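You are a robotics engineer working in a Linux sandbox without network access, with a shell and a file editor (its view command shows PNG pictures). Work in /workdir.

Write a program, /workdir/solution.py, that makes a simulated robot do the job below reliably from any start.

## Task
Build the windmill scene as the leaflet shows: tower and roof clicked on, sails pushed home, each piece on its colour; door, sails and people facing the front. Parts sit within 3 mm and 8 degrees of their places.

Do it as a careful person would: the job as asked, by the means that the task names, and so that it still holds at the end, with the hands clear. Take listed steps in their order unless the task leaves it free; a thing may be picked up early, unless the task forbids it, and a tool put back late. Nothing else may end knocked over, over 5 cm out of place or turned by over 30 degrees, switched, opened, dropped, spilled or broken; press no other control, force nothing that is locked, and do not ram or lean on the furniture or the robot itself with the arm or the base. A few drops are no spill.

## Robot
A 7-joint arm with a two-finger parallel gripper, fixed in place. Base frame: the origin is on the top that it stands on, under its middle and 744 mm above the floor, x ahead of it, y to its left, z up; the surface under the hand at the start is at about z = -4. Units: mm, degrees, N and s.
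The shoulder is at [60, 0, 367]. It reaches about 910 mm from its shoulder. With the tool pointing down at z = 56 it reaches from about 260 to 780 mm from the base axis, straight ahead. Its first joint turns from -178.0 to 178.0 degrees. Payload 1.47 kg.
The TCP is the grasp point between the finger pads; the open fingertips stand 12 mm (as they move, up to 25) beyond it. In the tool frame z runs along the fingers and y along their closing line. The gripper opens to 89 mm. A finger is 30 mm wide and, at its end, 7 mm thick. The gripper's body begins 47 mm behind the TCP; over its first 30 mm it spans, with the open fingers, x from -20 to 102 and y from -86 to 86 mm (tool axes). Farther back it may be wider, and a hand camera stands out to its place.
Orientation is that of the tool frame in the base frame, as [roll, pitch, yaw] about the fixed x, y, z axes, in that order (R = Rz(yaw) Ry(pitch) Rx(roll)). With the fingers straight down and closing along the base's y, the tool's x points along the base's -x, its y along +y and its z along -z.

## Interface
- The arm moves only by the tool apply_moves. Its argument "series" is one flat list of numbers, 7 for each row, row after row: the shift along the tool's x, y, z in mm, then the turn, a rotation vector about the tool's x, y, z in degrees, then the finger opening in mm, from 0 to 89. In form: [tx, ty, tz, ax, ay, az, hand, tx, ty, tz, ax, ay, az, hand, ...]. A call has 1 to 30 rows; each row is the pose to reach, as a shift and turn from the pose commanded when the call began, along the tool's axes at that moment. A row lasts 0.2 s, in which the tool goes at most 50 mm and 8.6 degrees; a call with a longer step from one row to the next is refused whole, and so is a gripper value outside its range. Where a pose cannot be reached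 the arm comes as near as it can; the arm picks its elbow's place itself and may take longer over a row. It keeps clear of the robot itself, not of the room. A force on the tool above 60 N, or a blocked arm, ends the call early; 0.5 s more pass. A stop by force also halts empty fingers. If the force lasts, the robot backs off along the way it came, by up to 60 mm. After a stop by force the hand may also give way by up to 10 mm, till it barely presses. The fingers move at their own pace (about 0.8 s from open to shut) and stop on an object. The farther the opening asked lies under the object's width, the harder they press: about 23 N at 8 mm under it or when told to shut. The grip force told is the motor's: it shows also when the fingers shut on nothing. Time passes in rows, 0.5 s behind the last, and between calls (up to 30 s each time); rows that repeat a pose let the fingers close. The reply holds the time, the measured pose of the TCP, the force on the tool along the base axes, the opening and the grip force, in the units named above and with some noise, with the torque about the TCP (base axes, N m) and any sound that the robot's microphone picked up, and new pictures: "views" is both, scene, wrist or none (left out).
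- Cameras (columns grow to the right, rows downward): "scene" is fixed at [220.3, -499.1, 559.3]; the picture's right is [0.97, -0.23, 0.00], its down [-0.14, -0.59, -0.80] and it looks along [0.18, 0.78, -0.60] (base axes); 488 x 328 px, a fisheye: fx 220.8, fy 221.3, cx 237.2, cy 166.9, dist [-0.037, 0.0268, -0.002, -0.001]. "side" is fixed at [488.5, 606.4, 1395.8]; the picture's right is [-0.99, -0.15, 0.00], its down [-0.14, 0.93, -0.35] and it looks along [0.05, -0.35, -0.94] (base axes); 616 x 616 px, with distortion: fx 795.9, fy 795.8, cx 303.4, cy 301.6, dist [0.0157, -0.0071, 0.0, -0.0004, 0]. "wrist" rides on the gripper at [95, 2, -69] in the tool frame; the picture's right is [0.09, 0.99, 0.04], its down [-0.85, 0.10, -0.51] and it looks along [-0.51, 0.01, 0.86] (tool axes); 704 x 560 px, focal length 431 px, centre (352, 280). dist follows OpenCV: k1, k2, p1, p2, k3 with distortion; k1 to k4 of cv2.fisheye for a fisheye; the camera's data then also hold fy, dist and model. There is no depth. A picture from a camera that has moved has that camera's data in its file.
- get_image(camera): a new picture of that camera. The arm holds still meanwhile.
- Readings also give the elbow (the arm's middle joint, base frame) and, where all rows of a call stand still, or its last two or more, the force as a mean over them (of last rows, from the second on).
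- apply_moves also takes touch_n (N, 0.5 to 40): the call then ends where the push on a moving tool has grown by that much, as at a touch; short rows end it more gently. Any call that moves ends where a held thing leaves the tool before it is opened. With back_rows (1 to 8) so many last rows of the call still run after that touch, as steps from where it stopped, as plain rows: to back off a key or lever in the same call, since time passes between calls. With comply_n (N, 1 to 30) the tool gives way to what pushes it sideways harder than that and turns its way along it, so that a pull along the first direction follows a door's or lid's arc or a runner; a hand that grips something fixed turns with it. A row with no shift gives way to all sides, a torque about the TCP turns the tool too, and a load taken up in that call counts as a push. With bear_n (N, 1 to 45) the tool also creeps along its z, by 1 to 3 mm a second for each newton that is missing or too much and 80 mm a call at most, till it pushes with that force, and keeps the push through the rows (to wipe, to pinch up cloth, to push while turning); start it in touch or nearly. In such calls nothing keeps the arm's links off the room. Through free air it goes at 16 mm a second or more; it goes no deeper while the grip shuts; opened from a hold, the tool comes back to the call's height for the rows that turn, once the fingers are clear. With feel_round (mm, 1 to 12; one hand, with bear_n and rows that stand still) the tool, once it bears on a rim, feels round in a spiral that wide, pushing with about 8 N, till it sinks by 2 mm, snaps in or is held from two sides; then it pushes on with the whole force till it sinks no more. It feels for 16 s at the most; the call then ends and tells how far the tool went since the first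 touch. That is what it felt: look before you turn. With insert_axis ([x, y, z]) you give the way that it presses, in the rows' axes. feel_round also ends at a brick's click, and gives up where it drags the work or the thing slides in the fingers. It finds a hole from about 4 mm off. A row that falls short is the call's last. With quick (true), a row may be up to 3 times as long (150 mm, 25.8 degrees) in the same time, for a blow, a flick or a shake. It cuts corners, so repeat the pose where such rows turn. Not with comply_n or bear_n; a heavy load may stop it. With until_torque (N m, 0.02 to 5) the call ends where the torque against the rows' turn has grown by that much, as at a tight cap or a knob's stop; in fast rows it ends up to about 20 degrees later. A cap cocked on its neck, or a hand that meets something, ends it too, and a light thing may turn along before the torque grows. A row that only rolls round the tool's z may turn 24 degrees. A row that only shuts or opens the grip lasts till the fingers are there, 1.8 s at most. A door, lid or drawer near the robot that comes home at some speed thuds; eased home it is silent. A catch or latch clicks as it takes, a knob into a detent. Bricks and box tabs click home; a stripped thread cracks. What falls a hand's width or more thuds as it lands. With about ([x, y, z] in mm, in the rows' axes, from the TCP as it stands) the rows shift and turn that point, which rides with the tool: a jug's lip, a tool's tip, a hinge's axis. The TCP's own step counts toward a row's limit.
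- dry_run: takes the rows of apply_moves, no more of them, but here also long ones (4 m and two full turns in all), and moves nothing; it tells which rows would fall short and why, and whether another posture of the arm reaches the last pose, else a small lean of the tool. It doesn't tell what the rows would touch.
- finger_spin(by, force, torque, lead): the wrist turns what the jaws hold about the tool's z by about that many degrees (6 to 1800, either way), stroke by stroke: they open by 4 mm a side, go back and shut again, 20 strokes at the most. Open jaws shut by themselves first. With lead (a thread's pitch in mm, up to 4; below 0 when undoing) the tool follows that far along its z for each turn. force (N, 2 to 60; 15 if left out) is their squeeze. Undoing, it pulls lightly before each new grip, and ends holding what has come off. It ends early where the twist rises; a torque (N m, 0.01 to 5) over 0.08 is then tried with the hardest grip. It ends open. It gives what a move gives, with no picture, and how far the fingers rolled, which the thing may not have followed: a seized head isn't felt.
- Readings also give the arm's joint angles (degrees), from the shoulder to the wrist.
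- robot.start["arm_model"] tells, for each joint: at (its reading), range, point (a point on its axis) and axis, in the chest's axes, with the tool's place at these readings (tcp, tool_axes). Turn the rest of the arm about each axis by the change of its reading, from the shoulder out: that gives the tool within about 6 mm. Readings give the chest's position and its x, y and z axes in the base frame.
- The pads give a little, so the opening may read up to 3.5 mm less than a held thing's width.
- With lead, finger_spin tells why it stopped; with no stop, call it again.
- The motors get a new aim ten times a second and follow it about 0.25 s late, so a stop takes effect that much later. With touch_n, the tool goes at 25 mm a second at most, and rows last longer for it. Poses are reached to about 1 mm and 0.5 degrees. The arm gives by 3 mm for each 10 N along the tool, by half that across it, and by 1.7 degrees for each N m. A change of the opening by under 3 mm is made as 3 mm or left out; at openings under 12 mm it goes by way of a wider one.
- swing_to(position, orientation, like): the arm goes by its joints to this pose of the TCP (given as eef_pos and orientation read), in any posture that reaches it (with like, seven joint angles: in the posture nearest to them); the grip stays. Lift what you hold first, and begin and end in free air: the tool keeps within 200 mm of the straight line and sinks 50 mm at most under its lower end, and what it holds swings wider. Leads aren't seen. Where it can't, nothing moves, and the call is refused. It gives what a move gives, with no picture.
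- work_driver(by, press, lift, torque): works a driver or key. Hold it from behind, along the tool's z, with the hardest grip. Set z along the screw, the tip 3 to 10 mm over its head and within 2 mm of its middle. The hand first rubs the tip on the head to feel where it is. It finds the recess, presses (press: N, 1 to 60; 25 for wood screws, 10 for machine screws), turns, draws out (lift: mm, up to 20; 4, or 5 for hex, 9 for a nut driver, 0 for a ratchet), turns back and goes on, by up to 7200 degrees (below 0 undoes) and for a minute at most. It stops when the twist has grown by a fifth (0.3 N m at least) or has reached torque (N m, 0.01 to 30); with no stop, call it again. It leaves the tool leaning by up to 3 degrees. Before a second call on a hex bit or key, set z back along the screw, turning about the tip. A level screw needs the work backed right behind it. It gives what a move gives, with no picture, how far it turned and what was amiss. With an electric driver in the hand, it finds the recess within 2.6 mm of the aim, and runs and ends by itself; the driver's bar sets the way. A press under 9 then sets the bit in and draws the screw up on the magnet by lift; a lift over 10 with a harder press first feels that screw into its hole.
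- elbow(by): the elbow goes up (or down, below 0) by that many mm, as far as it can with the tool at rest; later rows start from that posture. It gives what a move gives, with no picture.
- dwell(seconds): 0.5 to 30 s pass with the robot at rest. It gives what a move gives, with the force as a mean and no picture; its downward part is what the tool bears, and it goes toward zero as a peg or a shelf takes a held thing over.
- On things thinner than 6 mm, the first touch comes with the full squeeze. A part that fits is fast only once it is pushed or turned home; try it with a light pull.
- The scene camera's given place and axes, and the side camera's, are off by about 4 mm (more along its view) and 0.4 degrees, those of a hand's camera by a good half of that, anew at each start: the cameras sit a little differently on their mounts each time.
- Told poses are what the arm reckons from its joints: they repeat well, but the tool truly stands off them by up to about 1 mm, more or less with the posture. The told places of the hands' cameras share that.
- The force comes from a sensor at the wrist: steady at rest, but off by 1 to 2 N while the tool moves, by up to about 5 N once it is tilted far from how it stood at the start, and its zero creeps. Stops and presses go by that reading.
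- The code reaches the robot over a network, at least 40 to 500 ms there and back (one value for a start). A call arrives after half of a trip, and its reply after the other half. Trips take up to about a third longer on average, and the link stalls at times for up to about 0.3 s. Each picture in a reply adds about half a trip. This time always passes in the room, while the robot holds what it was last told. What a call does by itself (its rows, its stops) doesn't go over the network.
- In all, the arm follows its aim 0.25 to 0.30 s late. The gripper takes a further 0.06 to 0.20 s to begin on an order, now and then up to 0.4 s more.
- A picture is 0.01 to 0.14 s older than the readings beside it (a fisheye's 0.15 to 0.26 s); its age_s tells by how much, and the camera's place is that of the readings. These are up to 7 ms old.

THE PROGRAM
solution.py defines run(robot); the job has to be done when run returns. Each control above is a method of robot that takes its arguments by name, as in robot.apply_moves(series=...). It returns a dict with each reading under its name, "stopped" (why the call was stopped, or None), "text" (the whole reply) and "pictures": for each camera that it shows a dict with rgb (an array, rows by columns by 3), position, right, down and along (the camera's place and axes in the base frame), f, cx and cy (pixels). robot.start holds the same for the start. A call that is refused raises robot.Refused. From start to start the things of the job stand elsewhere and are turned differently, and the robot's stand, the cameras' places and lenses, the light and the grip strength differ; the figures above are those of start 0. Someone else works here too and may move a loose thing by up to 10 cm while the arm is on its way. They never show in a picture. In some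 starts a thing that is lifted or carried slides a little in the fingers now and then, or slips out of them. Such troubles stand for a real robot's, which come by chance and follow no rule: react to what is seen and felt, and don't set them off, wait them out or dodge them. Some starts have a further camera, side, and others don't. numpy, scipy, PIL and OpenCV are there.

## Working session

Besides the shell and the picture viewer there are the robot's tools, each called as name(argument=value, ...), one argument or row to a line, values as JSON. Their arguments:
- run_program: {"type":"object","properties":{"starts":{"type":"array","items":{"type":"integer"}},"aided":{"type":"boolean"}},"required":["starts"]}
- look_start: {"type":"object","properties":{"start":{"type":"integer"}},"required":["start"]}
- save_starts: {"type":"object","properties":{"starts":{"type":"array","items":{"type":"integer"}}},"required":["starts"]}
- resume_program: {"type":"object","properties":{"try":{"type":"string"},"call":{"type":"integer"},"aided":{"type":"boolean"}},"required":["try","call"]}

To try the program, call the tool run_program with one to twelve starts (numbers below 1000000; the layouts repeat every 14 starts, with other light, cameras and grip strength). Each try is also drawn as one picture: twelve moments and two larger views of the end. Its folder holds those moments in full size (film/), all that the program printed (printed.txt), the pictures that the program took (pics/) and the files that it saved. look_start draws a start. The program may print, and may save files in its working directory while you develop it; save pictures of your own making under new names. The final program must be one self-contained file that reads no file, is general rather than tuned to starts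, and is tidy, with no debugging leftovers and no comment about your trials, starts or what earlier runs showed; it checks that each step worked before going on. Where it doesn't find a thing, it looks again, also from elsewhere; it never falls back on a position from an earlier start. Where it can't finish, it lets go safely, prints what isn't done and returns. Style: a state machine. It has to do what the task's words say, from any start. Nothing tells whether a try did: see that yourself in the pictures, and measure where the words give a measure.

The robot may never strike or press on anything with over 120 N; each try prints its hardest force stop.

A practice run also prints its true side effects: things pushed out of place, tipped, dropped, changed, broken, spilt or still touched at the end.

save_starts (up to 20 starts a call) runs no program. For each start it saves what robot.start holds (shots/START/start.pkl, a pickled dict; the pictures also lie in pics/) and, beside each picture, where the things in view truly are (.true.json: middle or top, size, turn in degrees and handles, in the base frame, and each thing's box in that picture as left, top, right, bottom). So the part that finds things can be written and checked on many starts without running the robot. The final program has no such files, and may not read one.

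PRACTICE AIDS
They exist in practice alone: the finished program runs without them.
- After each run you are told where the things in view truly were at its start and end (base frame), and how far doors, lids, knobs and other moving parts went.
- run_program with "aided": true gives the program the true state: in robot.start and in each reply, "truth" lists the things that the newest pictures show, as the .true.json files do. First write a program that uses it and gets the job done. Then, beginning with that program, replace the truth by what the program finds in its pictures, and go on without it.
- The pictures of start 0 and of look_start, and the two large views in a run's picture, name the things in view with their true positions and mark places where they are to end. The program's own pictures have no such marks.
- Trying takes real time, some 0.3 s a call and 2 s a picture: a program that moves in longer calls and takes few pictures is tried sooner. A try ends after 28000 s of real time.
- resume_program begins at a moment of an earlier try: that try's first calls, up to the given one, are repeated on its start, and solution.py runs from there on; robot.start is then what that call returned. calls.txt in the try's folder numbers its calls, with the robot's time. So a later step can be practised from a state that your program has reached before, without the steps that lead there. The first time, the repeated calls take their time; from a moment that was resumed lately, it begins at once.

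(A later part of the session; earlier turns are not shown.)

```bash
cd /workdir; cat src/60_job.py
```

```text
# ---------------------------------------------------------------- the job

TRIES = 16                              # how often a part is gone for before it is given up
NEAR_ENOUGH, TRUE_ENOUGH = 2.6, 4.0     # how far a part just seated may be seen from its place, in mm and degrees
STILL_GOOD = 3.0, 6.0                   # the same, in the last look over the scene
RESTING, FAINT_TOUCH, LIGHT_TOUCH, FIRM_TOUCH, HARDEST_PRESS = 1.3, 1.5, 3, 6, 52      # forces in N
NUDGES = [(0, 0), (0, 0), (1.8, 0), (-1.8, 0), (0, 1.5), (0, -1.5), (3.6, 0), (-3.6, 0)]
SLIDES = [4, 8, 12, 16, 20]             # how far a part may have slid down between the pads, and how it may have swung
SWINGS = lattice((-6, 6, 3), (0, 0, 1), (-3, 9, 3), (0, 0, 1), (-54, 54, 6), (0, 0, 1))


class State(Enum):
    MAP = auto()        # survey the table and measure the hill
    CHOOSE = auto()     # take up the next part in the leaflet's order
    SEARCH = auto()     # find what is not where it was
    INSPECT = auto()    # look closely at how the part stands
    PICK = auto()
    SHOVE = auto()      # push it out from where the fingers have no room
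    PARK = auto()       # set it down in the open, as upright as can be, to be gripped anew
    SEAT = auto()
    CHECK = auto()      # look closely at how it sits
    PRESS = auto()
    TRIM = auto()       # turn the seated sails true
    REVIEW = auto()     # look over the whole scene
    RECOVER = auto()
    FINISH = auto()
    DONE = auto()


class Builder:
    """The state machine.  Each state is the method of its name, and gives the next state."""

    def __init__(self, robot):
        self.arm, self.scene = Arm(robot), Scene(Camera(robot.start))
        self.eye = Eye(self.arm, self.scene)
        self.random = np.random.default_rng(0)
        self.part = self.opening = self.way_out = self.parking = None
        self.visits, self.unfound = Counter(), set()

    def run(self):
        state = State.MAP
        while state is not State.DONE:
            self.visits[state] += 1
            try:
                state = getattr(self, state.name.lower())()
            except (Setback, self.arm.robot.Refused) as setback:
                print(f"{state.name.lower()}: {setback}")
                state = State.RECOVER if self.visits[State.RECOVER] < 40 else State.FINISH

    def map(self):
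        arm, scene, start = self.arm, self.scene, origin(pose_in(self.arm.robot.start))
        if self.visits[State.MAP] > 3:
            return State.FINISH
        outward = (origin(arm.pose) - arm.chain.shoulder) * [1, 1, 0]
        arm.move_by((400 - arm.pose[2, 3]) * Z - unit(outward) * max(0, norm(outward) - 380))
        views = self.eye.survey(13 * (self.visits[State.MAP] - 1))
        scene.camera.balance(views, start)
        scene.hill.set_loose(scene.find_hill(views))
        if scene.measure_hill(views, (16, 8, 4, 2)) < FOUND:
            scene.hill.pose = None
            raise Setback("the hill was not found")
        scene.map_table(views)
        scene.lay_out_parts()
        scene.search(scene.parts[0], views)
        scene.camera.learn_cast(views, scene.known())
        for part in scene.parts:
            scene.search(part, views)
        scene.map_clutter(views)
        close = []
        for outlook in (OVERHEAD, ACROSS, ACROSS, DETAIL, DETAIL):
            close += self.eye.look(scene.hill.middle, scene.hill, outlook, close)
        scene.measure_hill(close or views, (10, 5, 3, 2))
        scene.lay_out_parts()
        return State.CHOOSE

    def choose(self):
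        scene = self.scene
        if not scene.parts:
            return State.MAP
        wanted = [part for part in scene.parts if not part.done and part.tries < TRIES and scene.can_take(part)]
        if not wanted:
            return State.REVIEW
        self.part = wanted[0]
        self.part.tries += 1
        if self.part.lost or scene.lost() - self.unfound:
            return State.SEARCH
        return State.CHECK if self.part.seated else State.INSPECT

    def search(self):
        scene, hill = self.scene, self.scene.hill
        views = self.eye.survey(self.random.uniform(-15, 15))
        scene.search_hill(views)
        for part in scene.parts:
            if part.lost and not part.seated:
                scene.search(part, views)
            if part.lost:
                place, close = hill.middle if part.pose is None else part.middle, []
                for outlook in (OVERHEAD, OVERHEAD, ACROSS, ACROSS):
                    close += self.eye.look(place, part, outlook, close)
                if not (part.seated and scene.measure_seated(part, close)):
                    scene.search(part, close + views * part.seated)
        self.unfound = scene.lost()
        scene.map_clutter(views)
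        return State.CHOOSE

    def inspect(self):
        scene, part, views = self.scene, self.part, []
        place, standing = part.middle, tilt_of(part.pose) < 15
        side = bearing(rotate(part.pose, -Y if standing else Z)) if part.kind.marks or not standing else None
        for _ in range(2):
            views += self.look_at(part, views, None if views else side)
        if not scene.search(part, views) or norm(part.middle - place) > 25:
            part.lose()
            return State.CHOOSE
        if part.seated:
            return State.CHECK
        if PAINT["water"] in part.kind.paints:
            scene.find_top(part, views)
        part.front_seen = not part.kind.marks or self.seek_front(part, views)
        return State.PICK

    def seek_front(self, part, views):
        """Adds views from round a standing part till one faces its front.  Tells whether that was seen."""
        side = None
        for _ in range(4 if tilt_of(part.pose) < 15 else 0):
            side = yaw_of(part.pose) - 90 if self.scene.find_front(part, views) else None
            sides = np.array([bearing(origin(view.pose) - part.middle) for view in views])
            if side is not None and abs(wrap(sides - side)).min() < 55:
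                break
            views += self.look_at(part, views, side)
        return side is not None

    def look_at(self, part, earlier, side):
        views = self.eye.look(part.middle, part, CLOSE, earlier, side)
        if part.lost:
            raise Setback(f"the {part.name} is no longer where it was")
        return views

    def pick(self):
        arm, scene, part, kind = self.arm, self.scene, self.part, self.part.kind
        lift = rotate(scene.goal(part), STANDOFF * Z) if part.seated else STANDOFF * Z
        grip, after = self.plan_pick(lift)
        if grip is NO_GRIP:
            return State.CHOOSE if part.seated else State.SHOVE
        self.opening = grip.width + PLAY
        arm.narrow_fingers(self.opening)
        self.come_to(shift(lift) @ part.pose @ grip.pose, grip.joints)
        arm.set_fingers(self.opening)
        self.confirm_place(self.eye.snap())
        arm.reach(shift(0.85 * lift) @ part.pose @ grip.pose)
        arm.reach(part.pose @ grip.pose, CAREFUL, FIRM_TOUCH)
        arm.set_fingers(0)
        if not (grip.width - 8 if after is State.SEAT else 5) < arm.width < grip.width + 6:
            arm.set_fingers(self.opening)
            raise Setback(f"the fingers did not close on the {part.name}")
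        held = inverse(arm.pose) @ part.pose
        arm.load = Load(shift(-carry(held, kind.middle)[1] * Y) @ held, kind.boxes, arm.width)
        part.set_loose(None)
        arm.move_by(0.3 * lift, CAREFUL)
        self.withdraw()
        return after

    def plan_pick(self, lift):
        """A grip for the part, and whether it goes straight to its seat with it or is first set down on the table."""
        scene, part = self.scene, self.part
        best_of = partial(choose_grip, self.arm, scene, part, lift, self.random)
        direct = best_of(proper_grips, scene.goal(part), part.kind.period) if part.front_seen else NO_GRIP
        if direct.cost < (np.inf if part.tries > 1 else 12):
            return direct, State.SEAT
        self.parking = shift(scene.parking_place(part.middle))
        detour = best_of(proper_grips, self.parking)
        if detour is NO_GRIP and not part.seated and tilt_of(part.pose) > 15:
            detour = best_of(makeshift_grips)
        return (direct, State.SEAT) if direct.cost < detour.cost + 4 else (detour, State.PARK)

    def shove(self):
        arm, part = self.arm, self.part
        shove = choose_shove(arm, self.scene, part, self.random)
        if shove.cost == np.inf:
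            part.tries += TRIES // 4
            raise Setback(f"there is no room to get at the {part.name}")
        arm.narrow_fingers(0)
        self.come_to(shove.pose @ shift(-STANDOFF * Z), shove.joints)
        self.confirm_place(self.eye.snap())
        arm.reach(shove.pose, CAREFUL, LIGHT_TOUCH)
        arm.move_by(shove.stroke, CREEP, touch=LIGHT_TOUCH)
        part.set_loose(arm.pose @ inverse(shove.pose) @ part.pose)
        arm.slide(shove.pose, CAREFUL)
        self.withdraw()
        return State.CHOOSE

    def confirm_place(self, view):
        """A last look before gripping."""
        part = self.part
        if not part.lost:
            pose, quality = sight(part.shape, self.scene.unhidden([view], part, part.middle), part.pose,
                                  shift(part.middle), [2, 2, FIXED, FIXED, FIXED, FIXED], (8, 4, 2))
            if quality > CONFIRMED and norm(origin(pose) - origin(part.pose)) < 3.5:
                part.pose = pose
                return
        raise Setback(f"the {part.name} is no longer where it was")

    def come_to(self, standoff, joints):
        if not self.arm.travel(standoff, joints, self.scene.obstacles()):
            raise Setback("there is no clear way for the arm")
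        self.way_out = standoff

    def bring_over(self, axis, goals, dislike=0):
        """Carries the held part to the standoff of the handiest of some goals, and gives that one."""
        arm, lift = self.arm, STANDOFF * axis
        tools = goals @ inverse(arm.load.pose)
        joints, cost = arm.appraise(tools, lift, self.scene.obstacles(), self.opening)
        best = np.argmin(cost + leaning(tools) + dislike)
        if cost[best] == np.inf:
            raise Setback(f"the {self.part.name} can't be put down as it is held")
        self.come_to(shift(lift) @ tools[best], joints[best])
        return goals[best]

    def measure_load(self, view, spread):
        """Finds how the part sits in the fingers.  The spread goes across the pads, between them and along its axis."""
        kind, load = self.part.kind, self.arm.load
        pose, between = view.tool @ load.pose, rotate(view.tool, Y)
        pinch = shift(kind.middle) @ turn(Z, bearing(load.pose[1, :3]) + 90)
        found = sight(kind.shape, [view], pose, pose @ pinch, spread, (8, 4, 2))
        if found.quality < FOUND:
            pads, lever = view.tool @ shift((fingertip(load.width) - 8) * Z), min(0.15 + tilt_of(pose) / 100, 1)
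            swung = twisted(pose, SWINGS * [1, 1, 1, 1, lever, 1], pads)
            swung = swung[resemblance(kind.shape, [view], swung).argmax()]
            other = max(sight(kind.shape, [view], swung, swung @ pinch, [3, 1, 3, 1, 4, 4], (12, 8, 4, 2)),
                        *(sight(kind.shape, [view], slid, slid @ pinch, spread, (8, 4, 2))
                          for slid in shift(np.outer(SLIDES, between * between[2] - Z)) @ pose), key=quality_of)
            if other.quality > 1.25 * max(found.quality, CONFIRMED):
                found = other
        if found.quality > CONFIRMED:
            self.arm.load = load._replace(pose=inverse(view.tool) @ found.pose)

    def park(self):
        arm, scene = self.arm, self.scene
        self.measure_load(self.eye.snap(), self.part.kind.slack)
        place, self.parking = self.parking, None
        if place is None:
            place = shift(scene.parking_place(origin(arm.pose) + self.random.normal(0, 100, 3)))
        goal = self.bring_over(Z, *self.ways_to_park(place))
        if arm.slide(shift(40 * Z) @ goal @ inverse(arm.load.pose), CAREFUL, 2, LIGHT_TOUCH):
            arm.move_by(-55 * Z, CREEP, touch=LIGHT_TOUCH)
        if tilt_of(goal) > 15:
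            self.way_out = arm.pose @ shift(-STANDOFF * Z)
        self.let_go()
        return State.CHOOSE

    def ways_to_park(self, place):
        """The poses in which the held part could be left at a place, and the dislike of each.

        Best it stands.  Else it lies so that a leaning hand gets at its top, or is left as it hangs.
        """
        arm, kind = self.arm, self.part.kind
        standing = place @ turn(Z, yaw_of(self.scene.hill.pose) + SPINS)
        next_grips = standing @ shift(50 * Z) @ turn(Y, 220)
        awkward = np.minimum(arm.appraise(next_grips, 0 * Z, self.scene.obstacles(), self.opening)[1], 20)
        hanging = kind.grounded(turn(X, 180) @ arm.load.pose)
        ways = [(standing, abs(wrap(SPINS)) / 90), (standing @ hanging, awkward + 300)]
        for tilt in kind.tilts[1:]:
            lying = kind.grounded(turn(Y, tilt) @ turn(Z, -bearing(arm.load.pose[2, :3])))
            ways.append((standing @ shift(4 * Z) @ lying, awkward + 20 + tilt))
        return [np.concatenate(column) for column in zip(*ways)]

    def let_go(self):
        arm, part = self.arm, self.part
        part.pose, arm.load = arm.pose @ arm.load.pose, None
        arm.set_fingers(self.opening)
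        self.withdraw()

    def withdraw(self):
        if self.way_out is not None:
            way_out, self.way_out = self.way_out, None
            if not self.arm.slide(way_out):
                self.arm.slide(way_out)

    def seat(self):
        arm, scene, part, kind = self.arm, self.scene, self.part, self.part.kind
        self.bring_over(self.axis(), part.alike(scene.goal(part)))
        views, clicks = self.take_aim([]), arm.clicks
        for nudge in NUDGES:
            arm.reach(self.aim(kind.sunk + 14))
            self.take_aim(views)
            arm.reach(self.aim(kind.sunk + 4, nudge), CAREFUL)
            views, free_force = [], arm.force
            if self.lower_in(free_force) if self.axis()[2] > 0.5 else self.push_in(free_force):
                break
            arm.move_by((kind.sunk + 6 - min(self.shortfall(), kind.sunk)) * self.axis(), CAREFUL)
        else:
            scene.hill.lose()
            raise Setback(f"the {part.name} does not go in")
        part.seated, part.clicked = True, arm.clicks > clicks
        arm.relax(self.axis(), free_force + RESTING * Z)
        self.let_go()
        return State.CHECK

    def lower_in(self, free_force):
        """Lowers the held part into its seat, feeling round if it meets the rim.  Tells whether it went in."""
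        arm, sunk = self.arm, self.part.kind.sunk
        limit = min(sunk / 2 + 0.3, 6)
        for _ in range(2):
            if self.shortfall() > limit and (arm.force - free_force)[2] < FAINT_TOUCH:
                arm.move_by(-(self.shortfall() + 5) * Z, CREEP, touch=LIGHT_TOUCH)
        felt_in = self.shortfall() > limit and arm.feel_round(-Z, LIGHT_TOUCH)
        if felt_in or self.shortfall() <= limit:
            return True
        arm.load = arm.load._replace(pose=arm.load.pose @ shift(np.clip(sunk - self.shortfall(), -3, 3) * Z))
        self.measure_load(self.eye.snap(), [2, 1, FIXED, FIXED, 2, 2])
        return False

    def push_in(self, free_force):
        """Pushes the held part level into its seat, so lightly that the hill stays put.  Tells whether it went home."""
        arm, stuck = self.arm, 0
        for _ in range(16):
            before = self.shortfall()
            free = arm.move_by(-min(before + 7, 16) * self.axis(), CREEP / 2, touch=FAINT_TOUCH)
            stuck = stuck + 1 if before - self.shortfall() < 2.8 else 0
            if self.shortfall() < -5 or stuck > (0 if self.shortfall() < 5 else 2):
                break
            if not free:
                arm.pause()
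                aside = arm.give_way(self.axis(), free_force)
                arm.move_by(0.7 * aside / max(norm(aside), 0.06) + 1.5 * self.axis(), rest=1)
        return self.shortfall() < 5

    def axis(self):
        """The way out of the part's seat."""
        return rotate(self.scene.goal(self.part), Z)

    def aim(self, clearance, nudge=(0, 0)):
        """The tool's pose that holds the part so far short of its place, nudged across and between the pads."""
        load = self.arm.load
        between = unit(load.pose[1, :3] * [1, 1, 0])
        offset = clearance * Z + nudge[0] * np.cross(between, Z) + nudge[1] * between
        return self.scene.goal(self.part, self.arm.pose @ load.pose) @ shift(offset) @ inverse(load.pose)

    def shortfall(self):
        """How far the held part still has to go into its seat."""
        return (origin(self.arm.pose) - origin(self.aim(0))) @ self.axis()

    def take_aim(self, earlier):
        """Measures the held part and its seat in a new picture.  Gives the views of the seat."""
        view = self.eye.snap()
        self.measure_load(view, self.part.kind.slack)
        views = earlier + [view.behind([(self.part.kind.shape, view.tool @ self.arm.load.pose)])]
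        self.confirm_host(self.part.host, views)
        return views

    def confirm_host(self, host, views):
        if not self.scene.refit(host, views):
            self.scene.hill.lose()
            raise Setback("the hill is no longer where it was")

    def check(self):
        part, views = self.part, []
        front = yaw_of(self.scene.hill.pose) - 90
        for _ in range(2):
            views += self.look_at(part, views, None if part.kind.period == ROUND else front)
        self.confirm_host(part.host, views)
        if not self.scene.measure_seated(part, views):
            part.lose()
            raise Setback(f"the {part.name} is not in its place")
        if part.kind.marks and not part.clicked:
            self.seek_front(part, views)
        if not self.scene.sits_well(part, NEAR_ENOUGH, TRUE_ENOUGH) and not part.clicked and part.tries < TRIES:
            part.tries, part.front_seen = part.tries + 1, True
            return State.TRIM if part.kind.spins and self.scene.sits_well(part, NEAR_ENOUGH, 90) else State.PICK
        if part.kind.press and not part.clicked:
            return State.PRESS
        part.done = True
        return State.CHOOSE

    def press(self):
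        arm, part = self.arm, self.part
        height, opening = part.kind.press
        pitches = np.array([pitch for pitch in PITCHES if abs(pitch) <= 30])
        tools = np.vstack([upright(part.pose) @ pinches(height, p, 13 * np.sign(p), opening) for p in pitches])
        joints, cost = arm.appraise(tools, 50 * Z, self.scene.obstacles(part), opening)
        best = np.argmin(cost + abs(pitches).repeat(len(SPINS)) / 2 + abs(joints - arm.joints).max(1) / 150)
        if cost[best] == np.inf:
            raise Setback(f"there is no room to press the {part.name}")
        arm.narrow_fingers(opening)
        self.come_to(shift(50 * Z) @ tools[best], joints[best])
        arm.set_fingers(opening)
        self.confirm_host(part, [self.eye.snap()])
        arm.reach(shift(12 * Z) @ tools[best])
        part.clicked = self.bear_down()
        self.withdraw()
        if not part.clicked:
            raise Setback(f"the {part.name} did not click")
        return State.CHECK

    def bear_down(self):
        """Presses ever harder, and keeps the push straight as the arm bends.  Tells whether a click was heard."""
        arm, free_force, clicks, drift = self.arm, self.arm.force, self.arm.clicks, 0
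        arm.move_by(-24 * Z, CREEP, touch=LIGHT_TOUCH)
        for _ in range(24):
            if arm.clicks > clicks or (arm.force - free_force)[2] > HARDEST_PRESS:
                break
            aside = arm.give_way(Z, free_force)
            drift = np.clip(drift + aside / 3, -0.8, 0.8)
            arm.move_by(drift + aside - 2 * Z, rest=1)
        return arm.clicks > clicks

    def trim(self):
        arm, scene, part = self.arm, self.scene, self.part
        true = part.pose @ turn(Z, -yaw_of(inverse(scene.goal(part, part.pose)) @ part.pose))
        rim, rim_now = (carry(pose, part.shape.edges.middle) for pose in (true, part.pose))
        corner = rim[np.where(rim_now[:, 2] > rim[:, 2], rim[:, 2], -np.inf).argmax()]
        ends, askew = shift(corner) @ pinches(0, 0, 0, 0), part.pose @ inverse(true)
        joints, cost = arm.appraise(askew @ ends, rotate(askew, 50 * Z), scene.obstacles(part), 0)
        best = np.argmin(cost + abs(joints - arm.joints).max(1) / 150)
        if cost[best] == np.inf:
            return State.PICK
        arm.narrow_fingers(0)
        self.come_to(askew @ shift(50 * Z) @ ends[best], joints[best])
        self.confirm_host(part.host, [self.eye.snap()])
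        arm.reach(askew @ shift(8 * Z) @ ends[best])
        arm.slide(ends[best], CREEP, 2, FIRM_TOUCH)
        self.withdraw()
        part.pose = true
        return State.CHECK

    def review(self):
        scene, views = self.scene, []
        front = yaw_of(scene.hill.pose) - 90
        for outlook, side in ((ACROSS, front - 40), (ACROSS, front + 40), (OVERHEAD, front), (ACROSS, front + 180)):
            views += self.eye.look(scene.hill.middle + 50 * Z, scene.hill, outlook, views, side)
        self.confirm_host(scene.hill, views)
        for part in scene.parts:
            part.done = part.done and scene.measure_seated(part, views) and scene.sits_well(part, *STILL_GOOD)
        again = any(not part.done and part.tries < TRIES for part in scene.parts) and self.visits[State.REVIEW] < 3
        return State.CHOOSE if again else State.FINISH

    def recover(self):
        arm = self.arm
        if arm.load and not arm.holds():
            arm.load, self.part.pose = None, shift([*origin(arm.pose)[:2], self.scene.ground(origin(arm.pose))])
            self.part.lose()
            arm.set_fingers(self.opening)
        self.withdraw()
        if arm.load and self.scene.obstacles().gaps([arm.pose @ arm.load.pose], arm.load.boxes) < 5:
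            arm.move_by(30 * Z, CAREFUL, touch=FIRM_TOUCH)
        return State.PARK if arm.load else State.CHOOSE

    def finish(self):
        arm = self.arm
        try:
            if arm.load:
                arm.move_by((self.scene.table - arm.pose[2, 3]) * Z, CAREFUL, touch=LIGHT_TOUCH)
                self.way_out = shift(STANDOFF * Z) @ arm.pose
                self.let_go()
            joints = np.array([arm.joints[0], -30, 0, 110, 0, 70, 0])
            arm.travel(arm.chain.poses(joints[None])[0], joints, self.scene.obstacles())
        except Setback as setback:
            print(f"finish: {setback}")
        undone = [part.name for part in self.scene.parts or [self.scene.hill] if not part.done]
        print(f"Not done: {', '.join(undone)}." if undone else "The scene is built.")
        return State.DONE


def run(robot):
    Builder(robot).run()
```

```bash
cd /workdir; cat src/30_scene.py
```

```text
# ---------------------------------------------------------------- the scene

NOMINAL_SCALE = 1.72
FOUND, CONFIRMED = 0.43, 0.3    # the least quality of a sighting anywhere, and of one where a thing is expected
HANDY_REACH = 480
STEP = 5
LEAFLET_CELLS, LEAFLET_DEPTH = (360 // STEP, 480 // STEP), 215
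PLAN = np.float32(lattice((-300, 1000, STEP), (-800, 1000, STEP), (0, 0, 1)).reshape(261, 361, 3))


class Camera:
    """The wrist camera, and what was learnt about the error of its mount and its colour cast."""

    def __init__(self, start):
        self.mount = inverse(pose_in(start)) @ camera_pose(start["pictures"]["wrist"])
        self.fix, self.gain, self.cast, self.likeness = np.eye(4), np.ones(3), np.zeros(3), likeness_table()

    def balance(self, views, place):
        """Takes the commonest tint round a place for the table's."""
        colours = []
        for view in views:
            points = carry(inverse(view.pose), PLAN[norm(PLAN - place * [1, 1, 0]) < 400])
            colours.append(cv2.blur(view.rgb, (5, 5)).reshape(-1, 3)[view.index(points[view.shows(points)])])
        colours = np.vstack(colours)
        colours = colours[::1 + len(colours) // 800]
        tint = tone_of(colours)[:, 1:]
        alike = norm(tint[:, None] - tint) < 0.035
        votes = alike.sum(1) * np.exp(-0.5 * (norm(tint - TONES[TABLE, 1:]) / 0.2) ** 2)
        self.gain = COLOURS["table"] / colours[alike[votes.argmax()]].mean(0)

    def learn_cast(self, views, parts):
        """The table's own colour varies, so that the balance leaves all paints off alike.  Large parts tell how far."""
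        casts = [np.vstack([view.cast_on(part.shape, part.kind.paints[0], part.pose) for view in views])
                 for part in parts]
        self.cast = sum(np.median(cast, 0) for cast in casts) / (len(casts) + 0.4)
        self.likeness = likeness_table(self.cast)


class Part:
    """One part of the kit: where it belongs on its host, and where it was last seen, unless it is in the hand."""

    def __init__(self, name, kind, host=None, seat=None):
        self.name, self.kind, self.host, self.seat = name, kind, host, seat
        self.pose, self.lost, self.tries = None, True, 0
        self.front_seen = self.seated = self.clicked = self.done = False

    @property
    def shape(self):
        """What shows of it: not what is in its seat, nor the axle of sails that rest on it."""
        return self.kind.seated if self.seated or self.kind.spins else self.kind.shape

    @property
    def middle(self):
        return carry(self.pose, self.kind.middle)

    @property
    def points(self):
        return carry(self.pose, self.kind.hull)

    def lose(self):
        self.lost, self.done = True, False

    def set_loose(self, pose):
        self.pose = pose
        self.lost = self.front_seen = self.seated = self.clicked = self.done = False

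    def alike(self, pose):
        """All poses in which it looks as in this one."""
        return pose @ turn(Z, np.arange(0, 360, self.kind.period))


def blurred(plan, width):
    return cv2.GaussianBlur(np.float32(plan), (0, 0), width / STEP)


def opened(plan, cells):
    return cv2.morphologyEx(np.uint8(plan), cv2.MORPH_OPEN, np.ones(cells, np.uint8)) > 0


def best_span(gains, shortest=1, longest=np.inf):
    """The slice of the gains that has the greatest sum."""
    sums = np.r_[0, np.cumsum(gains)]
    first, last = np.indices((len(sums), len(sums)))
    totals = np.where((last - first >= shortest) & (last - first <= longest), sums[last] - sums[first], -np.inf)
    return slice(*np.unravel_index(totals.argmax(), totals.shape))


def tally(views, points, paint):
    """In how many views each point is seen, and in how many it looks like the paint."""
    counts = np.zeros((2, *points.shape[:-1]))
    for view in views:
        counts += view.sample(carry(np.float32(inverse(view.pose)), np.float32(points)), paint)
    return counts


def plan_of(views, points, paint):
    """How like the paint each point looks, on average over the views."""
    seen, like = tally(views, points, paint)
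    return like / (seen + 0.3)


def cell_at(points):
    cells = np.clip((points[..., :2] - PLAN[0, 0, :2]) / STEP + 0.5, 0, np.subtract(PLAN.shape[:2], 1))
    return tuple(np.moveaxis(cells.astype(np.int16), -1, 0))


def quality_of(sighting):
    return sighting.quality


def showing(views, point):
    return [view for view in views if view.shows(carry(inverse(view.pose), point + 12 * SIGHTS)).any()]


class Scene:
    """What the pictures have told about the table, the hill and the parts."""

    def __init__(self, camera):
        self.camera, self.scale, self.table = camera, NOMINAL_SCALE, 0.0
        self.hill, self.parts = Part("hill", hill_kind(NOMINAL_SCALE)), []
        self.zone = self.open = None
        self.walls = self.clutter = np.zeros((0, 3))

    def known(self, but=None):
        return [part for part in (self.hill, *self.parts) if part.pose is not None and part is not but]

    def neighbours(self, part):
        return [other for other in self.known(part) if other.host and not other.lost]

    def guests(self, part):
        return [other for other in self.parts if other.seated and other.host is part]

    def lost(self):
        return {part for part in (self.hill, *self.parts) if part.lost}

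    def over_hill(self, points, margin=0):
        if self.hill.pose is None:
            return np.zeros(np.shape(points)[:-1], bool)
        return (abs(carry(inverse(self.hill.pose), points)) < self.hill.kind.hull.max(0) + margin)[..., :2].all(-1)

    def ground(self, points):
        """The height of what a loose thing rests on at these places."""
        return self.table + HILL_TOP * self.scale * self.over_hill(points)

    def points(self, but=None):
        return np.vstack([STAND, self.walls, self.clutter, *(part.points for part in self.known(but))])

    def obstacles(self, but=None):
        """What is in the way.  Till the table is mapped, all that could stand on it is."""
        return Obstacles(self.points(but), 150 if self.zone is None else self.table)

    def can_take(self, part):
        """Whether the part's seat is ready for it."""
        return part.host is self.hill or part.host.done

    def goal(self, part, like=None):
        """Where a part belongs; of the turns that look alike, the one nearest to a given pose."""
        goal = part.host.pose @ part.seat
        if tilt_of(goal) < 45:
            goal = shift(origin(goal)) @ turn(Z, yaw_of(self.hill.pose))
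        if like is None:
            return goal
        spin = yaw_of(inverse(goal) @ like)
        return goal @ turn(Z, spin if part.kind.period == ROUND else spin - wrap(spin, part.kind.period))

    def parking_place(self, near):
        """A place on the table with room all round, in easy reach."""
        free = np.uint8(self.open)
        free[cell_at(self.points())] = 0
        room = STEP * cv2.distanceTransform(free, cv2.DIST_L2, 5)
        stretch = abs(norm(PLAN) - HANDY_REACH)
        merit = np.minimum(room, 130) - stretch ** 2 / 500 - norm(PLAN - near) / 15
        return PLAN[np.unravel_index(np.where(room > 45, merit, -np.inf).argmax(), room.shape)] + self.table * Z

    def move(self, part, pose):
        """Gives a part a new pose, and takes along what is seated in it."""
        for guest in self.guests(part):
            self.move(guest, pose @ inverse(part.pose) @ guest.pose)
        part.pose, part.lost = pose, False

    def watch(self, view):
        """Nothing is in the way, and no loose part is still there, where a new picture shows the bare table."""
        self.carve([view])
        for part in self.known()[1:]:
            seen, bare = tally([view], part.points, TABLE).mean(1)
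            if not (part.seated or part.lost) and seen > 0.5 and bare > 0.7 * seen:
                part.lose()

    def unhidden(self, views, part, place):
        """The views of a place, with the other parts that stand before it covered."""
        others = self.neighbours(part)
        if part is self.hill:
            return [view.behind((other.shape, other.pose) for other in others) for view in views]
        return showing([view.behind((other.shape, other.pose) for other in others
                                    if norm(other.middle - origin(view.pose)) < norm(place - origin(view.pose)))
                        for view in showing(views, place)], place)

    def blobs(self, part, views, height, size):
        """The places on the ground above which a patch of the part's main paints shows, likeliest first."""
        ground = PLAN + self.ground(PLAN)[..., None] * Z
        share = np.zeros(PLAN.shape[:2])
        share[self.zone] = sum(plan_of(views, ground[self.zone] + height * Z, paint) for paint in part.kind.paints)
        share[~self.open] *= 0.3
        if part.pose is None:
            share[self.over_hill(PLAN, 12)] *= 0.3
        else:
            share /= 1 + (norm(PLAN - part.middle) / 220) ** 2
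        for other in self.neighbours(part):
            share[cell_at(other.points[other.points[:, 2] < 70])] = 0
        contrast = blurred(share, size) - blurred(share, 3 * size)
        peaks = (contrast == cv2.dilate(contrast, np.ones((7, 7)))) & (contrast > max(0.015, 0.15 * contrast.max()))
        return ground[peaks][np.argsort(-contrast[peaks])[:5]]

    def guesses(self, part, views):
        """The poses that look most like a part, anywhere in view."""
        kind, guesses = part.kind, []
        size = 5 if kind.spins else kind.radius / 2
        for tilt, rests in zip(kind.tilts, kind.rests):
            jitter = [size / 2, size / 2, *([4, 5, 5] if tilt and part.tries > 1 else [2, 2, 2]), 8]
            for place in self.blobs(part, views, carry(rests, kind.middle)[:, 2].min(), size):
                clear = self.unhidden(views, part, place)
                pose, score = climb(part.shape, clear, shift(place) @ rests, kind.middle, jitter)
                if score > 0.25 and not self.taken(part, pose):
                    guesses.append((score, pose))
        return [pose for _, pose in sorted(guesses, key=lambda guess: -guess[0])[:4 + min(part.tries, 4)]]

    def taken(self, part, pose):
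        """Whether another part is known to be just there."""
        return any(norm(other.middle - carry(pose, part.kind.middle)) < 22 for other in self.neighbours(part))

    def search(self, part, views):
        """Looks for a part where it was and anywhere in view.  Tells whether it was found."""
        def within(mm, sighting):
            return not part.lost and norm(carry(sighting.pose, part.kind.middle) - part.middle) < mm

        guesses = self.guesses(part, views) + ([] if part.pose is None else [part.pose])
        fits = [self.fit_loose(part, views, guess) for guess in guesses]
        best = max((fit for fit in fits if not self.taken(part, fit.pose)), default=Sighting(None, 0),
                   key=lambda fit: fit.quality * (1.3 if within(60, fit) else 1))
        if best.quality and 60 < tilt_of(best.pose) < 120:
            end_for_end = twisted(best.pose, np.r_[0, 0, 0, 180 * Z], shift(carry(best.pose, part.kind.height / 2 * Z)))
            best = max(best, self.fit_loose(part, views, end_for_end), key=quality_of)
        found = best.quality > FOUND or (best.quality > CONFIRMED and within(12, best))
        if found:
            clicked = part.clicked
            part.set_loose(best.pose)
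            if self.can_take(part) and self.sits_well(part, 10, 360):
                part.seated, part.clicked = True, clicked
        return found

    def fit_loose(self, part, views, pose):
        """Sharpens the pose of a loose part.  One that nearly stands is taken to stand; sails rest anyhow."""
        kind, spread = part.kind, [5, 5, 3, 4, 4, 6]
        middle = carry(pose, kind.middle)
        if tilt_of(pose) < 15 and not kind.spins:
            pose = shift([*middle[:2], self.ground(middle)]) @ turn(Z, yaw_of(pose))
            spread = [5, 5, 0.5 if len(views) > 1 else FIXED, FIXED, FIXED, 4]
        views = self.unhidden(views, part, middle)
        return max((sight(part.shape, views, pose, shift(middle), spread, reaches)
                    for reaches in ((5, 3, 2), (18, 12, 8, 5, 3, 2))), key=quality_of)

    def find_top(self, part, views):
        """Turns the pose of the well, whose ends have the same outline, to where its water shows."""
        views, over = self.unhidden(views, part, part.middle), part.pose @ shift(part.kind.height * Z) @ turn(X, 180)
        part.pose = max(part.pose, over, key=lambda pose: sum(basin_evidence(part.kind, view, pose) for view in views))

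    def find_front(self, part, views):
        """Turns a part's pose to where the marks of its front show.  Tells whether they do."""
        turns = np.arange(-180, 180, 4)
        views, poses = self.unhidden(views, part, part.middle), part.pose @ turn(Z, turns)
        evidence = sum((front_evidence(part.kind, view, poses) for view in views), np.zeros(len(poses)))
        best = evidence.argmax()
        if evidence[best] < 0.025:
            return False
        if not part.seated or abs(turns[best]) > 30:
            part.pose = sight(part.shape, views, poses[best], poses[best], [1, 1, FIXED, FIXED, FIXED, 5]).pose
        return True

    def refit(self, part, views):
        """Measures anew where the hill stands, and the mill up to this part.  Tells whether they are still there."""
        if part.host and not self.refit(part.host, views):
            return False
        views, pose = self.unhidden(views, part, part.middle), upright(part.pose)
        reaches = (5, 3, 2) if part.host else (10, 5, 3, 2)
        pose, quality = sight(part.shape, views, pose, pose, [2, 2, 0.5, FIXED, FIXED, 1], reaches)
        if quality > CONFIRMED:
            self.move(part, pose)
        return quality > CONFIRMED or part.clicked

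    def measure_seated(self, part, views):
        """Finds how a part sits in its seat, and tells whether it is there.  What it bears hides how it is turned."""
        views, mouth = self.unhidden(views, part, part.middle), part.pose @ shift(part.kind.sunk * Z)
        spread = [1, 1, 1, FIXED, FIXED, FIXED] if self.guests(part) else [1, 1, 1, 1, 1, 4]
        pose, quality = max((sight(part.shape, views, pose, mouth, spread, (8, 5, 3, 2))
                             for pose in spun(part.kind, part.pose)), key=quality_of)
        if quality > CONFIRMED:
            self.move(part, pose)
        return quality > CONFIRMED

    def sits_well(self, part, mm, degrees):
        """Whether a part is so near its place.  It can't be in too deep, and may stand proud till it is pressed."""
        error = inverse(self.goal(part, part.pose)) @ part.pose
        offset = carry(error, part.kind.middle) - part.kind.middle
        offset[2] = max(offset[2] - (1.5 if part.kind.press and not part.clicked else 0), offset[2] / 4)
        return norm(offset) < mm and abs(turn_of(error)).max() < degrees

    def find_hill(self, views):
        """Tries the pattern of the hill's coloured spots at every place and turn; gives the best pose."""
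        top = PLAN + (self.table + (HILL_TOP + SPOT_FLOOR) / 2 * self.scale) * Z
        plaster = blurred(plan_of(views, top, PAINT["plaster"]), 20)
        places, turns = PLAN[blurred(plaster, 30) >= 0.5 * plaster.max()], turn(Z, np.arange(0, 360, 4))
        scores = 0
        for at, paint in SPOTS.values():
            spots = np.sqrt(blurred(plan_of(views, top, PAINT[paint]), 7) * plaster)
            scores += spots[cell_at(places + np.float32(rotate(turns, self.scale * np.r_[at, 0]))[:, None])]
        best_turn, best_place = np.unravel_index(scores.argmax(), scores.shape)
        return shift(places[best_place] + self.table * Z) @ turns[best_turn]

    def search_hill(self, views):
        """Looks for the hill where it was and anywhere in view, and follows it if it has clearly moved."""
        hill, clear = self.hill, self.unhidden(views, self.hill, self.hill.middle)
        pose, quality = max((sight(hill.shape, clear, guess, guess, [9, 9, FIXED, FIXED, FIXED, 5], (16, 8, 4, 2))
                             for guess in (hill.pose, self.find_hill(views))), key=quality_of)
        if quality > FOUND and norm(carry(pose, hill.kind.hull) - hill.points).max() > 4:
            self.move(hill, pose)
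        hill.lost = False

    def measure_hill(self, views, reaches):
        """Finds the hill's pose and size together with the error of the camera's mount."""
        views = self.unhidden(views, self.hill, self.hill.middle)
        told = np.array([view.told for view in views])
        pose = upright(self.hill.pose)

        def unpacked(numbers):
            hill = shift(numbers[:3]) @ pose @ turn(Z, numbers[3])
            return hill, 1 + numbers[4] / 100, shift(numbers[5:8]) @ turn(numbers[8:])

        def frames_for(numbers):
            hill, stretch, fix = unpacked(numbers)
            return inverse(told @ fix) @ hill @ np.diag([stretch, stretch, stretch, 1])

        fit = fit_outline(self.hill.shape, views, frames_for, [9, 9, 6, 5, 6, 1.5, 1.5, 3, 0.2, 0.2, 0.2], reaches)
        self.hill.pose, stretch, self.camera.fix = unpacked(fit.numbers)
        self.scale, self.table = self.scale * stretch, self.hill.pose[2, 3]
        self.hill.kind = hill_kind(self.scale)
        return fit.support

    def bareness(self, views, grid):
        """Above zero where a grid lies on the table, below where it lies on something else, zero where unseen."""
        ground = grid + self.table * Z
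        seen, bare = tally(views, ground, TABLE)
        return np.where(self.over_hill(ground, 15), 0.3, np.minimum((bare - 0.3 * seen) / (seen + 0.01), 0.3))

    def table_frame(self, views):
        """A frame whose x points across the table to its back, and whose y runs along it."""
        bare = blurred(self.bareness(views, PLAN), 7)
        fall = np.stack(np.gradient(bare), -1)
        brink = (norm(fall) > 0.03) & (norm(PLAN) < 900)
        votes = [np.histogram(PLAN[brink] @ way, 800, (0, 800), weights=fall[brink] @ way[:2])[0]
                 for way in heading(np.arange(360))]
        lines = cv2.GaussianBlur(np.array(votes), (25, 1), 4) ** 2
        angles = lines.reshape(4, 90, -1).sum((0, 2)).argmax() + np.array([[0, 180], [90, 270]])
        extents = np.percentile(heading(angles) @ PLAN[bare > 0.25].T, 97, axis=2)
        across = extents.sum(1).argmin()
        return turn(Z, angles[across, extents[across].argmax()])

    def map_table(self, views):
        """Finds the table top and the leaflet that leans at its back.  The fence is right behind the leaflet."""
        frame, depths, lanes = self.table_frame(views), PLAN[:, 0, 0], PLAN[0, :, 1]
        bare = self.bareness(views, carry(frame, PLAN))
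        low, high = lanes[best_span(bare[abs(depths - 250) < 120].sum(0))][[0, -1]]
        bare *= (lanes >= low) & (lanes <= high)
        bands, rows = cv2.blur(bare, (1, 9)), np.flatnonzero(abs(depths - 450) < 130)
        steps = bands[rows - 5] - 2 * bands[rows + 4] - 0.3
        spans = [best_span(step, *LEAFLET_CELLS) for step in steps]
        best = np.argmax([step[span].sum() for step, span in zip(steps, spans)])
        front, foot = depths[best_span(bare.sum(1)).start], depths[rows[best]]
        first, last = lanes[spans[best]][[0, -1]]
        back = foot + LEAFLET_DEPTH
        face = lattice((foot - 8, foot - 8, 1), (first - 10, last + 10, 10), (0, 290, 10))
        beside = lattice((front, back, 30), (-700, 1000, 30), (100, 100, 1))
        beside = beside[(beside[:, 1] < low - 60) | (beside[:, 1] > high + 60)]
        beside[beside[:, 0] > foot, 2] = 290
        fence = lattice((back, back, 1), (-700, 900, 25), (0, 800, 25))
        self.walls = carry(frame, np.vstack([face + face[:, 2:] / np.sqrt(3) * X, beside, fence])) + self.table * Z
        depth, lane, _ = np.moveaxis(carry(inverse(frame), PLAN), -1, 0)
        self.zone = (depth > front) & (depth < back - 25) & (lane > low) & (lane < high) & (abs(norm(PLAN) - 575) < 450)
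        self.open = self.zone & ((depth < foot) | (lane < first) | (lane > last))

    def map_clutter(self, views):
        """Takes whatever else hides the table for something in the way."""
        seen, bare = tally([self.without_kit(view) for view in views], PLAN + self.table * Z, TABLE)
        feet = PLAN[opened(self.open & (seen > 0) & (bare < 0.1), (3, 3))][::2]
        self.clutter = (feet[:, None] + (self.table + np.arange(5, 51, 9))[:, None] * Z).reshape(-1, 3)
        self.carve(views)

    def without_kit(self, view):
        return view.behind((part.shape, part.pose) for part in self.known())

    def carve(self, views):
        """Nothing is in the way where the table shows through."""
        self.clutter = self.clutter[tally(views, self.clutter, TABLE)[1] < 0.3]

    def lay_out_parts(self):
        """Lists the parts in the leaflet's order, each with its seat, at the size that the hill has."""
        kinds, scale, earlier = part_kinds(self.scale), self.scale, self.parts
        tower = Part("tower", kinds["tower"], self.hill, shift(scale * np.r_[SOCKET, 7]))
        roof = Part("roof", kinds["roof"], tower, shift(scale * 67 * Z))
        sails = Part("sails", kinds["sails"], roof, shift(scale * np.array([0, 6.2, 13.6])) @ turn(X, 90))
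        self.parts = [tower, roof, sails] + [Part(name, kinds[name], self.hill, shift(scale * np.r_[at, SPOT_FLOOR]))
                                             for name, (at, _) in SPOTS.items()]
        for part, same in zip(self.parts, earlier):
            part.pose, part.lost = same.pose, same.lost
```

```bash
cd /workdir; cat exp/trace.py; ls runs | tail -8; ls runs/029_start51 | head -30
```

```text
# ---------------------------------------------------------------- development trace (not part of the final program)
import sys, time, pickle, os, traceback
def run(robot):
    sys.stdout=open('log.txt','w',buffering=1); t0=time.time(); cv2.setNumThreads(1)
    np.set_printoptions(suppress=True,precision=1,linewidth=220)
    G=globals(); T={}; N=[0,0]; vf=open('views.pkl','wb')
    def note(r):
        for t in r.get('truth') or []:
            if 'centre' in t and any(w in t['name'] for w in ('figure','mill ','sail c','clay','hill')):
                if 'cypress' in t['name']:
                    T['cyp']=[u for u in r['truth'] if 'cypress' in u['name']]
                else: T[t['name']]=[t]
    def truth(part,pose):
        key={'sails':'sail c'}.get(part.name,part.name.replace('left ','').replace('right ',''))
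        c=[t for l in T.values() for t in l if key in t['name']]
        if not c or pose is None: return ''
        h=part.kind.hull; mid=carry(pose,(h.max(0)+h.min(0))/2); t=min(c,key=lambda t:norm(mid-t['centre']))
        return ' ERR %s yaw %.1f tilt %.1f/%s'%(mid-t['centre'],wrap(yaw_of(pose)-t['yaw'],part.kind.period) if part.kind.period>15 else 0,tilt_of(pose),t['tilt'])
    class Proxy:
        Refused=robot.Refused; start=robot.start
        def __getattr__(s,name):
            def call(**k):
                if B.arm.load is None: armed[0]=None
                elif name in ('apply_moves','swing_to') and cur[0] in ('pick','seat') and DROP:
                    if armed[0] is None: armed[0]=int(RNG.integers(3,9)) if RNG.random()<DROP*{'well':1.5,'sails':1.5}.get(B.part.name,1) and armed[1]<4 and B.part.tries<2 else 0
                    if armed[0]>0:
                        armed[0]-=1
                        if armed[0]==0 or (cur[0]=='seat' and name=='apply_moves'):
                            armed[0]=0; armed[1]+=1; w=min(B.arm.width+12,89); sg=RNG.choice([-1,1]); step=np.array([3*sg,0,0,RNG.normal(0,1.5),5*sg,0])
                            print('   DROP',B.part.name,origin(B.arm.pose))
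                            robot.apply_moves(series=np.ravel([np.r_[step*(i+1),0] for i in range(2)]).tolist())
                            robot.apply_moves(series=np.ravel([np.r_[step,w]]*2).tolist()); robot.dwell(seconds=0.5); N[0]+=4
                            return robot.apply_moves(series=np.ravel([np.r_[-step*min(i+1,3),0] for i in range(6)]).tolist())
                try: r=getattr(robot,name)(**k); N[0]+=1
                except robot.Refused as e: print('    REFUSED',N[0],name,e,B.arm.joints,{a:np.round(b,1).tolist() for a,b in k.items() if a!='series'}); raise
                if name=='get_image':
                    note(r); p=dict(r['pictures']['wrist']); p['jpg']=cv2.imencode('.png',p.pop('rgb'),[cv2.IMWRITE_PNG_COMPRESSION,1])[1]; S=B.scene
                    p.update(n=N[1],w=B.arm.width,truth=r.get('truth'),fix=S.camera.fix,gain=S.camera.gain,cast=S.camera.cast,mount=S.camera.mount,scale=S.scale,table=S.table,part=B.part and B.part.name,
                             load=B.arm.load and B.arm.load.pose,poses={q.name:(q.pose,q.seated) for q in S.known()})
                    pickle.dump(p,vf); vf.flush(); print('  pic',N[1],'call',N[0],np.array(p['position']),'az %.0f el %.0f'%(bearing(-np.array(p['along'])),angle_between(np.array(p['along']),Z)-90)); N[1]+=1
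                elif r['stopped'] or r.get('heard') or 'touch_n' in k or (name=='apply_moves' and cur[0] in VERBOSE):
                    print('   ',N[0],name,np.array(k.get('series',[0]*7)[-7:]),'at',r['eef_pos'],'F',r.get('mean force',r['contact_force']),'w',r['grip_width'],(r['stopped'] or '').replace('the force on the tool changed by as much as was asked','touch')[:22 if 'as was asked' in str(r['stopped']) else 200],r.get('heard') or '',*(['FEEL',r['text'].split('chest axes')[1][55:].replace('\n',' '),r['text'].split('time_s')[0]] if 'feel_round' in k else []))
                if name=='swing_to' and abs(np.subtract(r['joint angles'],k['like'])).max()>12: print('    posture',np.array(r['joint angles']),np.array(k['like']))
                return r
            return call
    armed=[None,0]; RNG=np.random.default_rng(int(robot.start['pictures']['wrist']['rgb'][::9,::9].sum()))
    VERBOSE=('seat','press','trim','shove'); cur=['']
    def wrapf(owner,name,after):
        f=getattr(owner,name) if owner else G[name]
        def g(*a,**k):
            r=f(*a,**k); after(r,*a); return r
        if owner: setattr(owner,name,g)
        else: G[name]=g
    def d(a,b):
        e=inverse(a)@b; return '%s %s'%(origin(e),turn_of(e))
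    def a_sight(r,shape,views,pose,pivot,*rest):
        who=sys._getframe(2).f_code.co_name
        p=[q for q in (B.part,B.scene.hill,*B.scene.parts) if q and shape in (q.kind.shape,q.kind.seated)][0]
        if who not in ('fit_loose','<genexpr>'): print('  ',who,p.name,len(views),'q %.2f'%r.quality,d(pivot,r.pose@inverse(pose)@pivot),truth(p,r.pose))
        else: Q.append(round(float(r.quality),2))
    Q=[]
    def a_search(r,S,p,views):
        print('   search',p.name,len(views),r,sorted(Q)[::-1][:4],p.pose is not None and p.middle,truth(p,p.pose)); Q.clear()
    wrapf(Scene,'measure_seated',lambda r,S,p,v:(print('   measure_seated',p.name,len(v),r,max(Q or [0]),truth(p,p.pose)),Q.clear()))
    wrapf(None,'sight',a_sight); wrapf(Scene,'search',a_search)
    wrapf(Scene,'measure_hill',lambda r,S,*a:print('   hill %.2f scale %.3f'%(r,S.scale),origin(S.hill.pose),'%.1f'%yaw_of(S.hill.pose),'fix',d(np.eye(4),S.camera.fix)))
    wrapf(Scene,'sits_well',lambda r,S,p,*a:a[1]<300 and print('   SITS',p.name,r,d(S.goal(p,p.pose)@shift(p.kind.middle),p.pose@shift(p.kind.middle))))
    def a_grip(r,arm,S,p,*a):
        if r.pose is None: print('   grip none'); return
        pit=np.arcsin(-r.pose[2,0]); tip=carry(r.pose,fingertip(p.kind.width)*Z); x=unit(r.pose[:3,0]*[1,1,0]); aside=-(tip@x)/np.cos(pit)
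        if a[2] is makeshift_grips: print('   MAKESHIFT %.0f%s'%(180-tilt_of(r.pose),'e'*int(r.width!=p.kind.width)),'cost %.0f'%r.cost); return
        print('   grip cost %.1f pitch %.0f aside %.0f h %.0f spin %.0f'%(r.cost,np.degrees(pit),aside,(tip[2]-aside*np.sin(pit))/S.scale,bearing(x)),r.joints)
    wrapf(Arm,'reach',lambda r,arm,*a:cur[0]=='seat' and print('      off',origin(arm.pose)-origin(arm.aim),turn_of(arm.pose@inverse(arm.aim))))
    wrapf(None,'choose_grip',a_grip)
    wrapf(None,'choose_shove',lambda r,*a:print('   SHOVE',r.pose is not None and ('%.1f'%r.cost,origin(r.pose),round(180-tilt_of(r.pose)),r.stroke)))
    wrapf(None,'basin_evidence',lambda r,*a:r and print('   basin %.2f'%r))
    wrapf(Builder,'bring_over',lambda r,*a:cur[0]=='park' and print('   PARKED tilt %.0f'%tilt_of(r),origin(r)))
    wrapf(Arm,'set_fingers',lambda r,arm,o:o==0 and print('   gripped',arm.width,'of %.1f'%B.part.kind.width))
    def a_travel(r,arm,goal,joints,obs):
        if r: return
        N.append(0); print('   no route',len(N)-2,arm.joints,joints)
        if len(N)<40: pickle.dump(dict(a=arm.joints,b=joints,load=arm.load and tuple(arm.load),w=arm.width,points=obs.points.reshape(-1,3),table=obs.table,start={k:v for k,v in robot.start.items() if k!='pictures'}),open('route%d.pkl'%(len(N)-2),'wb'))
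    wrapf(Arm,'travel',a_travel)
    wrapf(Part,'lose',lambda r,p:print('   LOST',p.name,sys._getframe(2).f_code.co_name))
    for st in State:
        n=st.name.lower()
        if hasattr(Builder,n):
            def g(s,f=getattr(Builder,n),n=n):
                cur[0]=n
                if n=='choose' and (time.time()-t0>4000 or s.visits[State.RECOVER]>24 or os.path.exists('/workdir/tmp/stop')): print('GIVEUP'); return State.FINISH
                if s.visits[State.RECOVER]>28 and n!='finish': return State.FINISH
                if n!='choose': print('==',n.upper(),s.part and s.part.name,'call',N[0],'t %.0f cpu %.0f'%(time.time()-t0,time.process_time()))
                try: return f(s)
                except Setback as e: print('SETBACK',end=' '); raise
            setattr(Builder,n,g)
    note(robot.start); B=Builder(Proxy())
    try: B.run()
    except Exception: print('CRASH',traceback.format_exc())
    print('END calls',N[:2],'t %.0f cpu %.0f'%(time.time()-t0,time.process_time()))
028_start48
028_start49
029_start45
029_start46
029_start48
029_start49
029_start50
029_start51
calls.txt
film
film.png
log.txt
pics
printed.txt
solution.py
views.pkl
```

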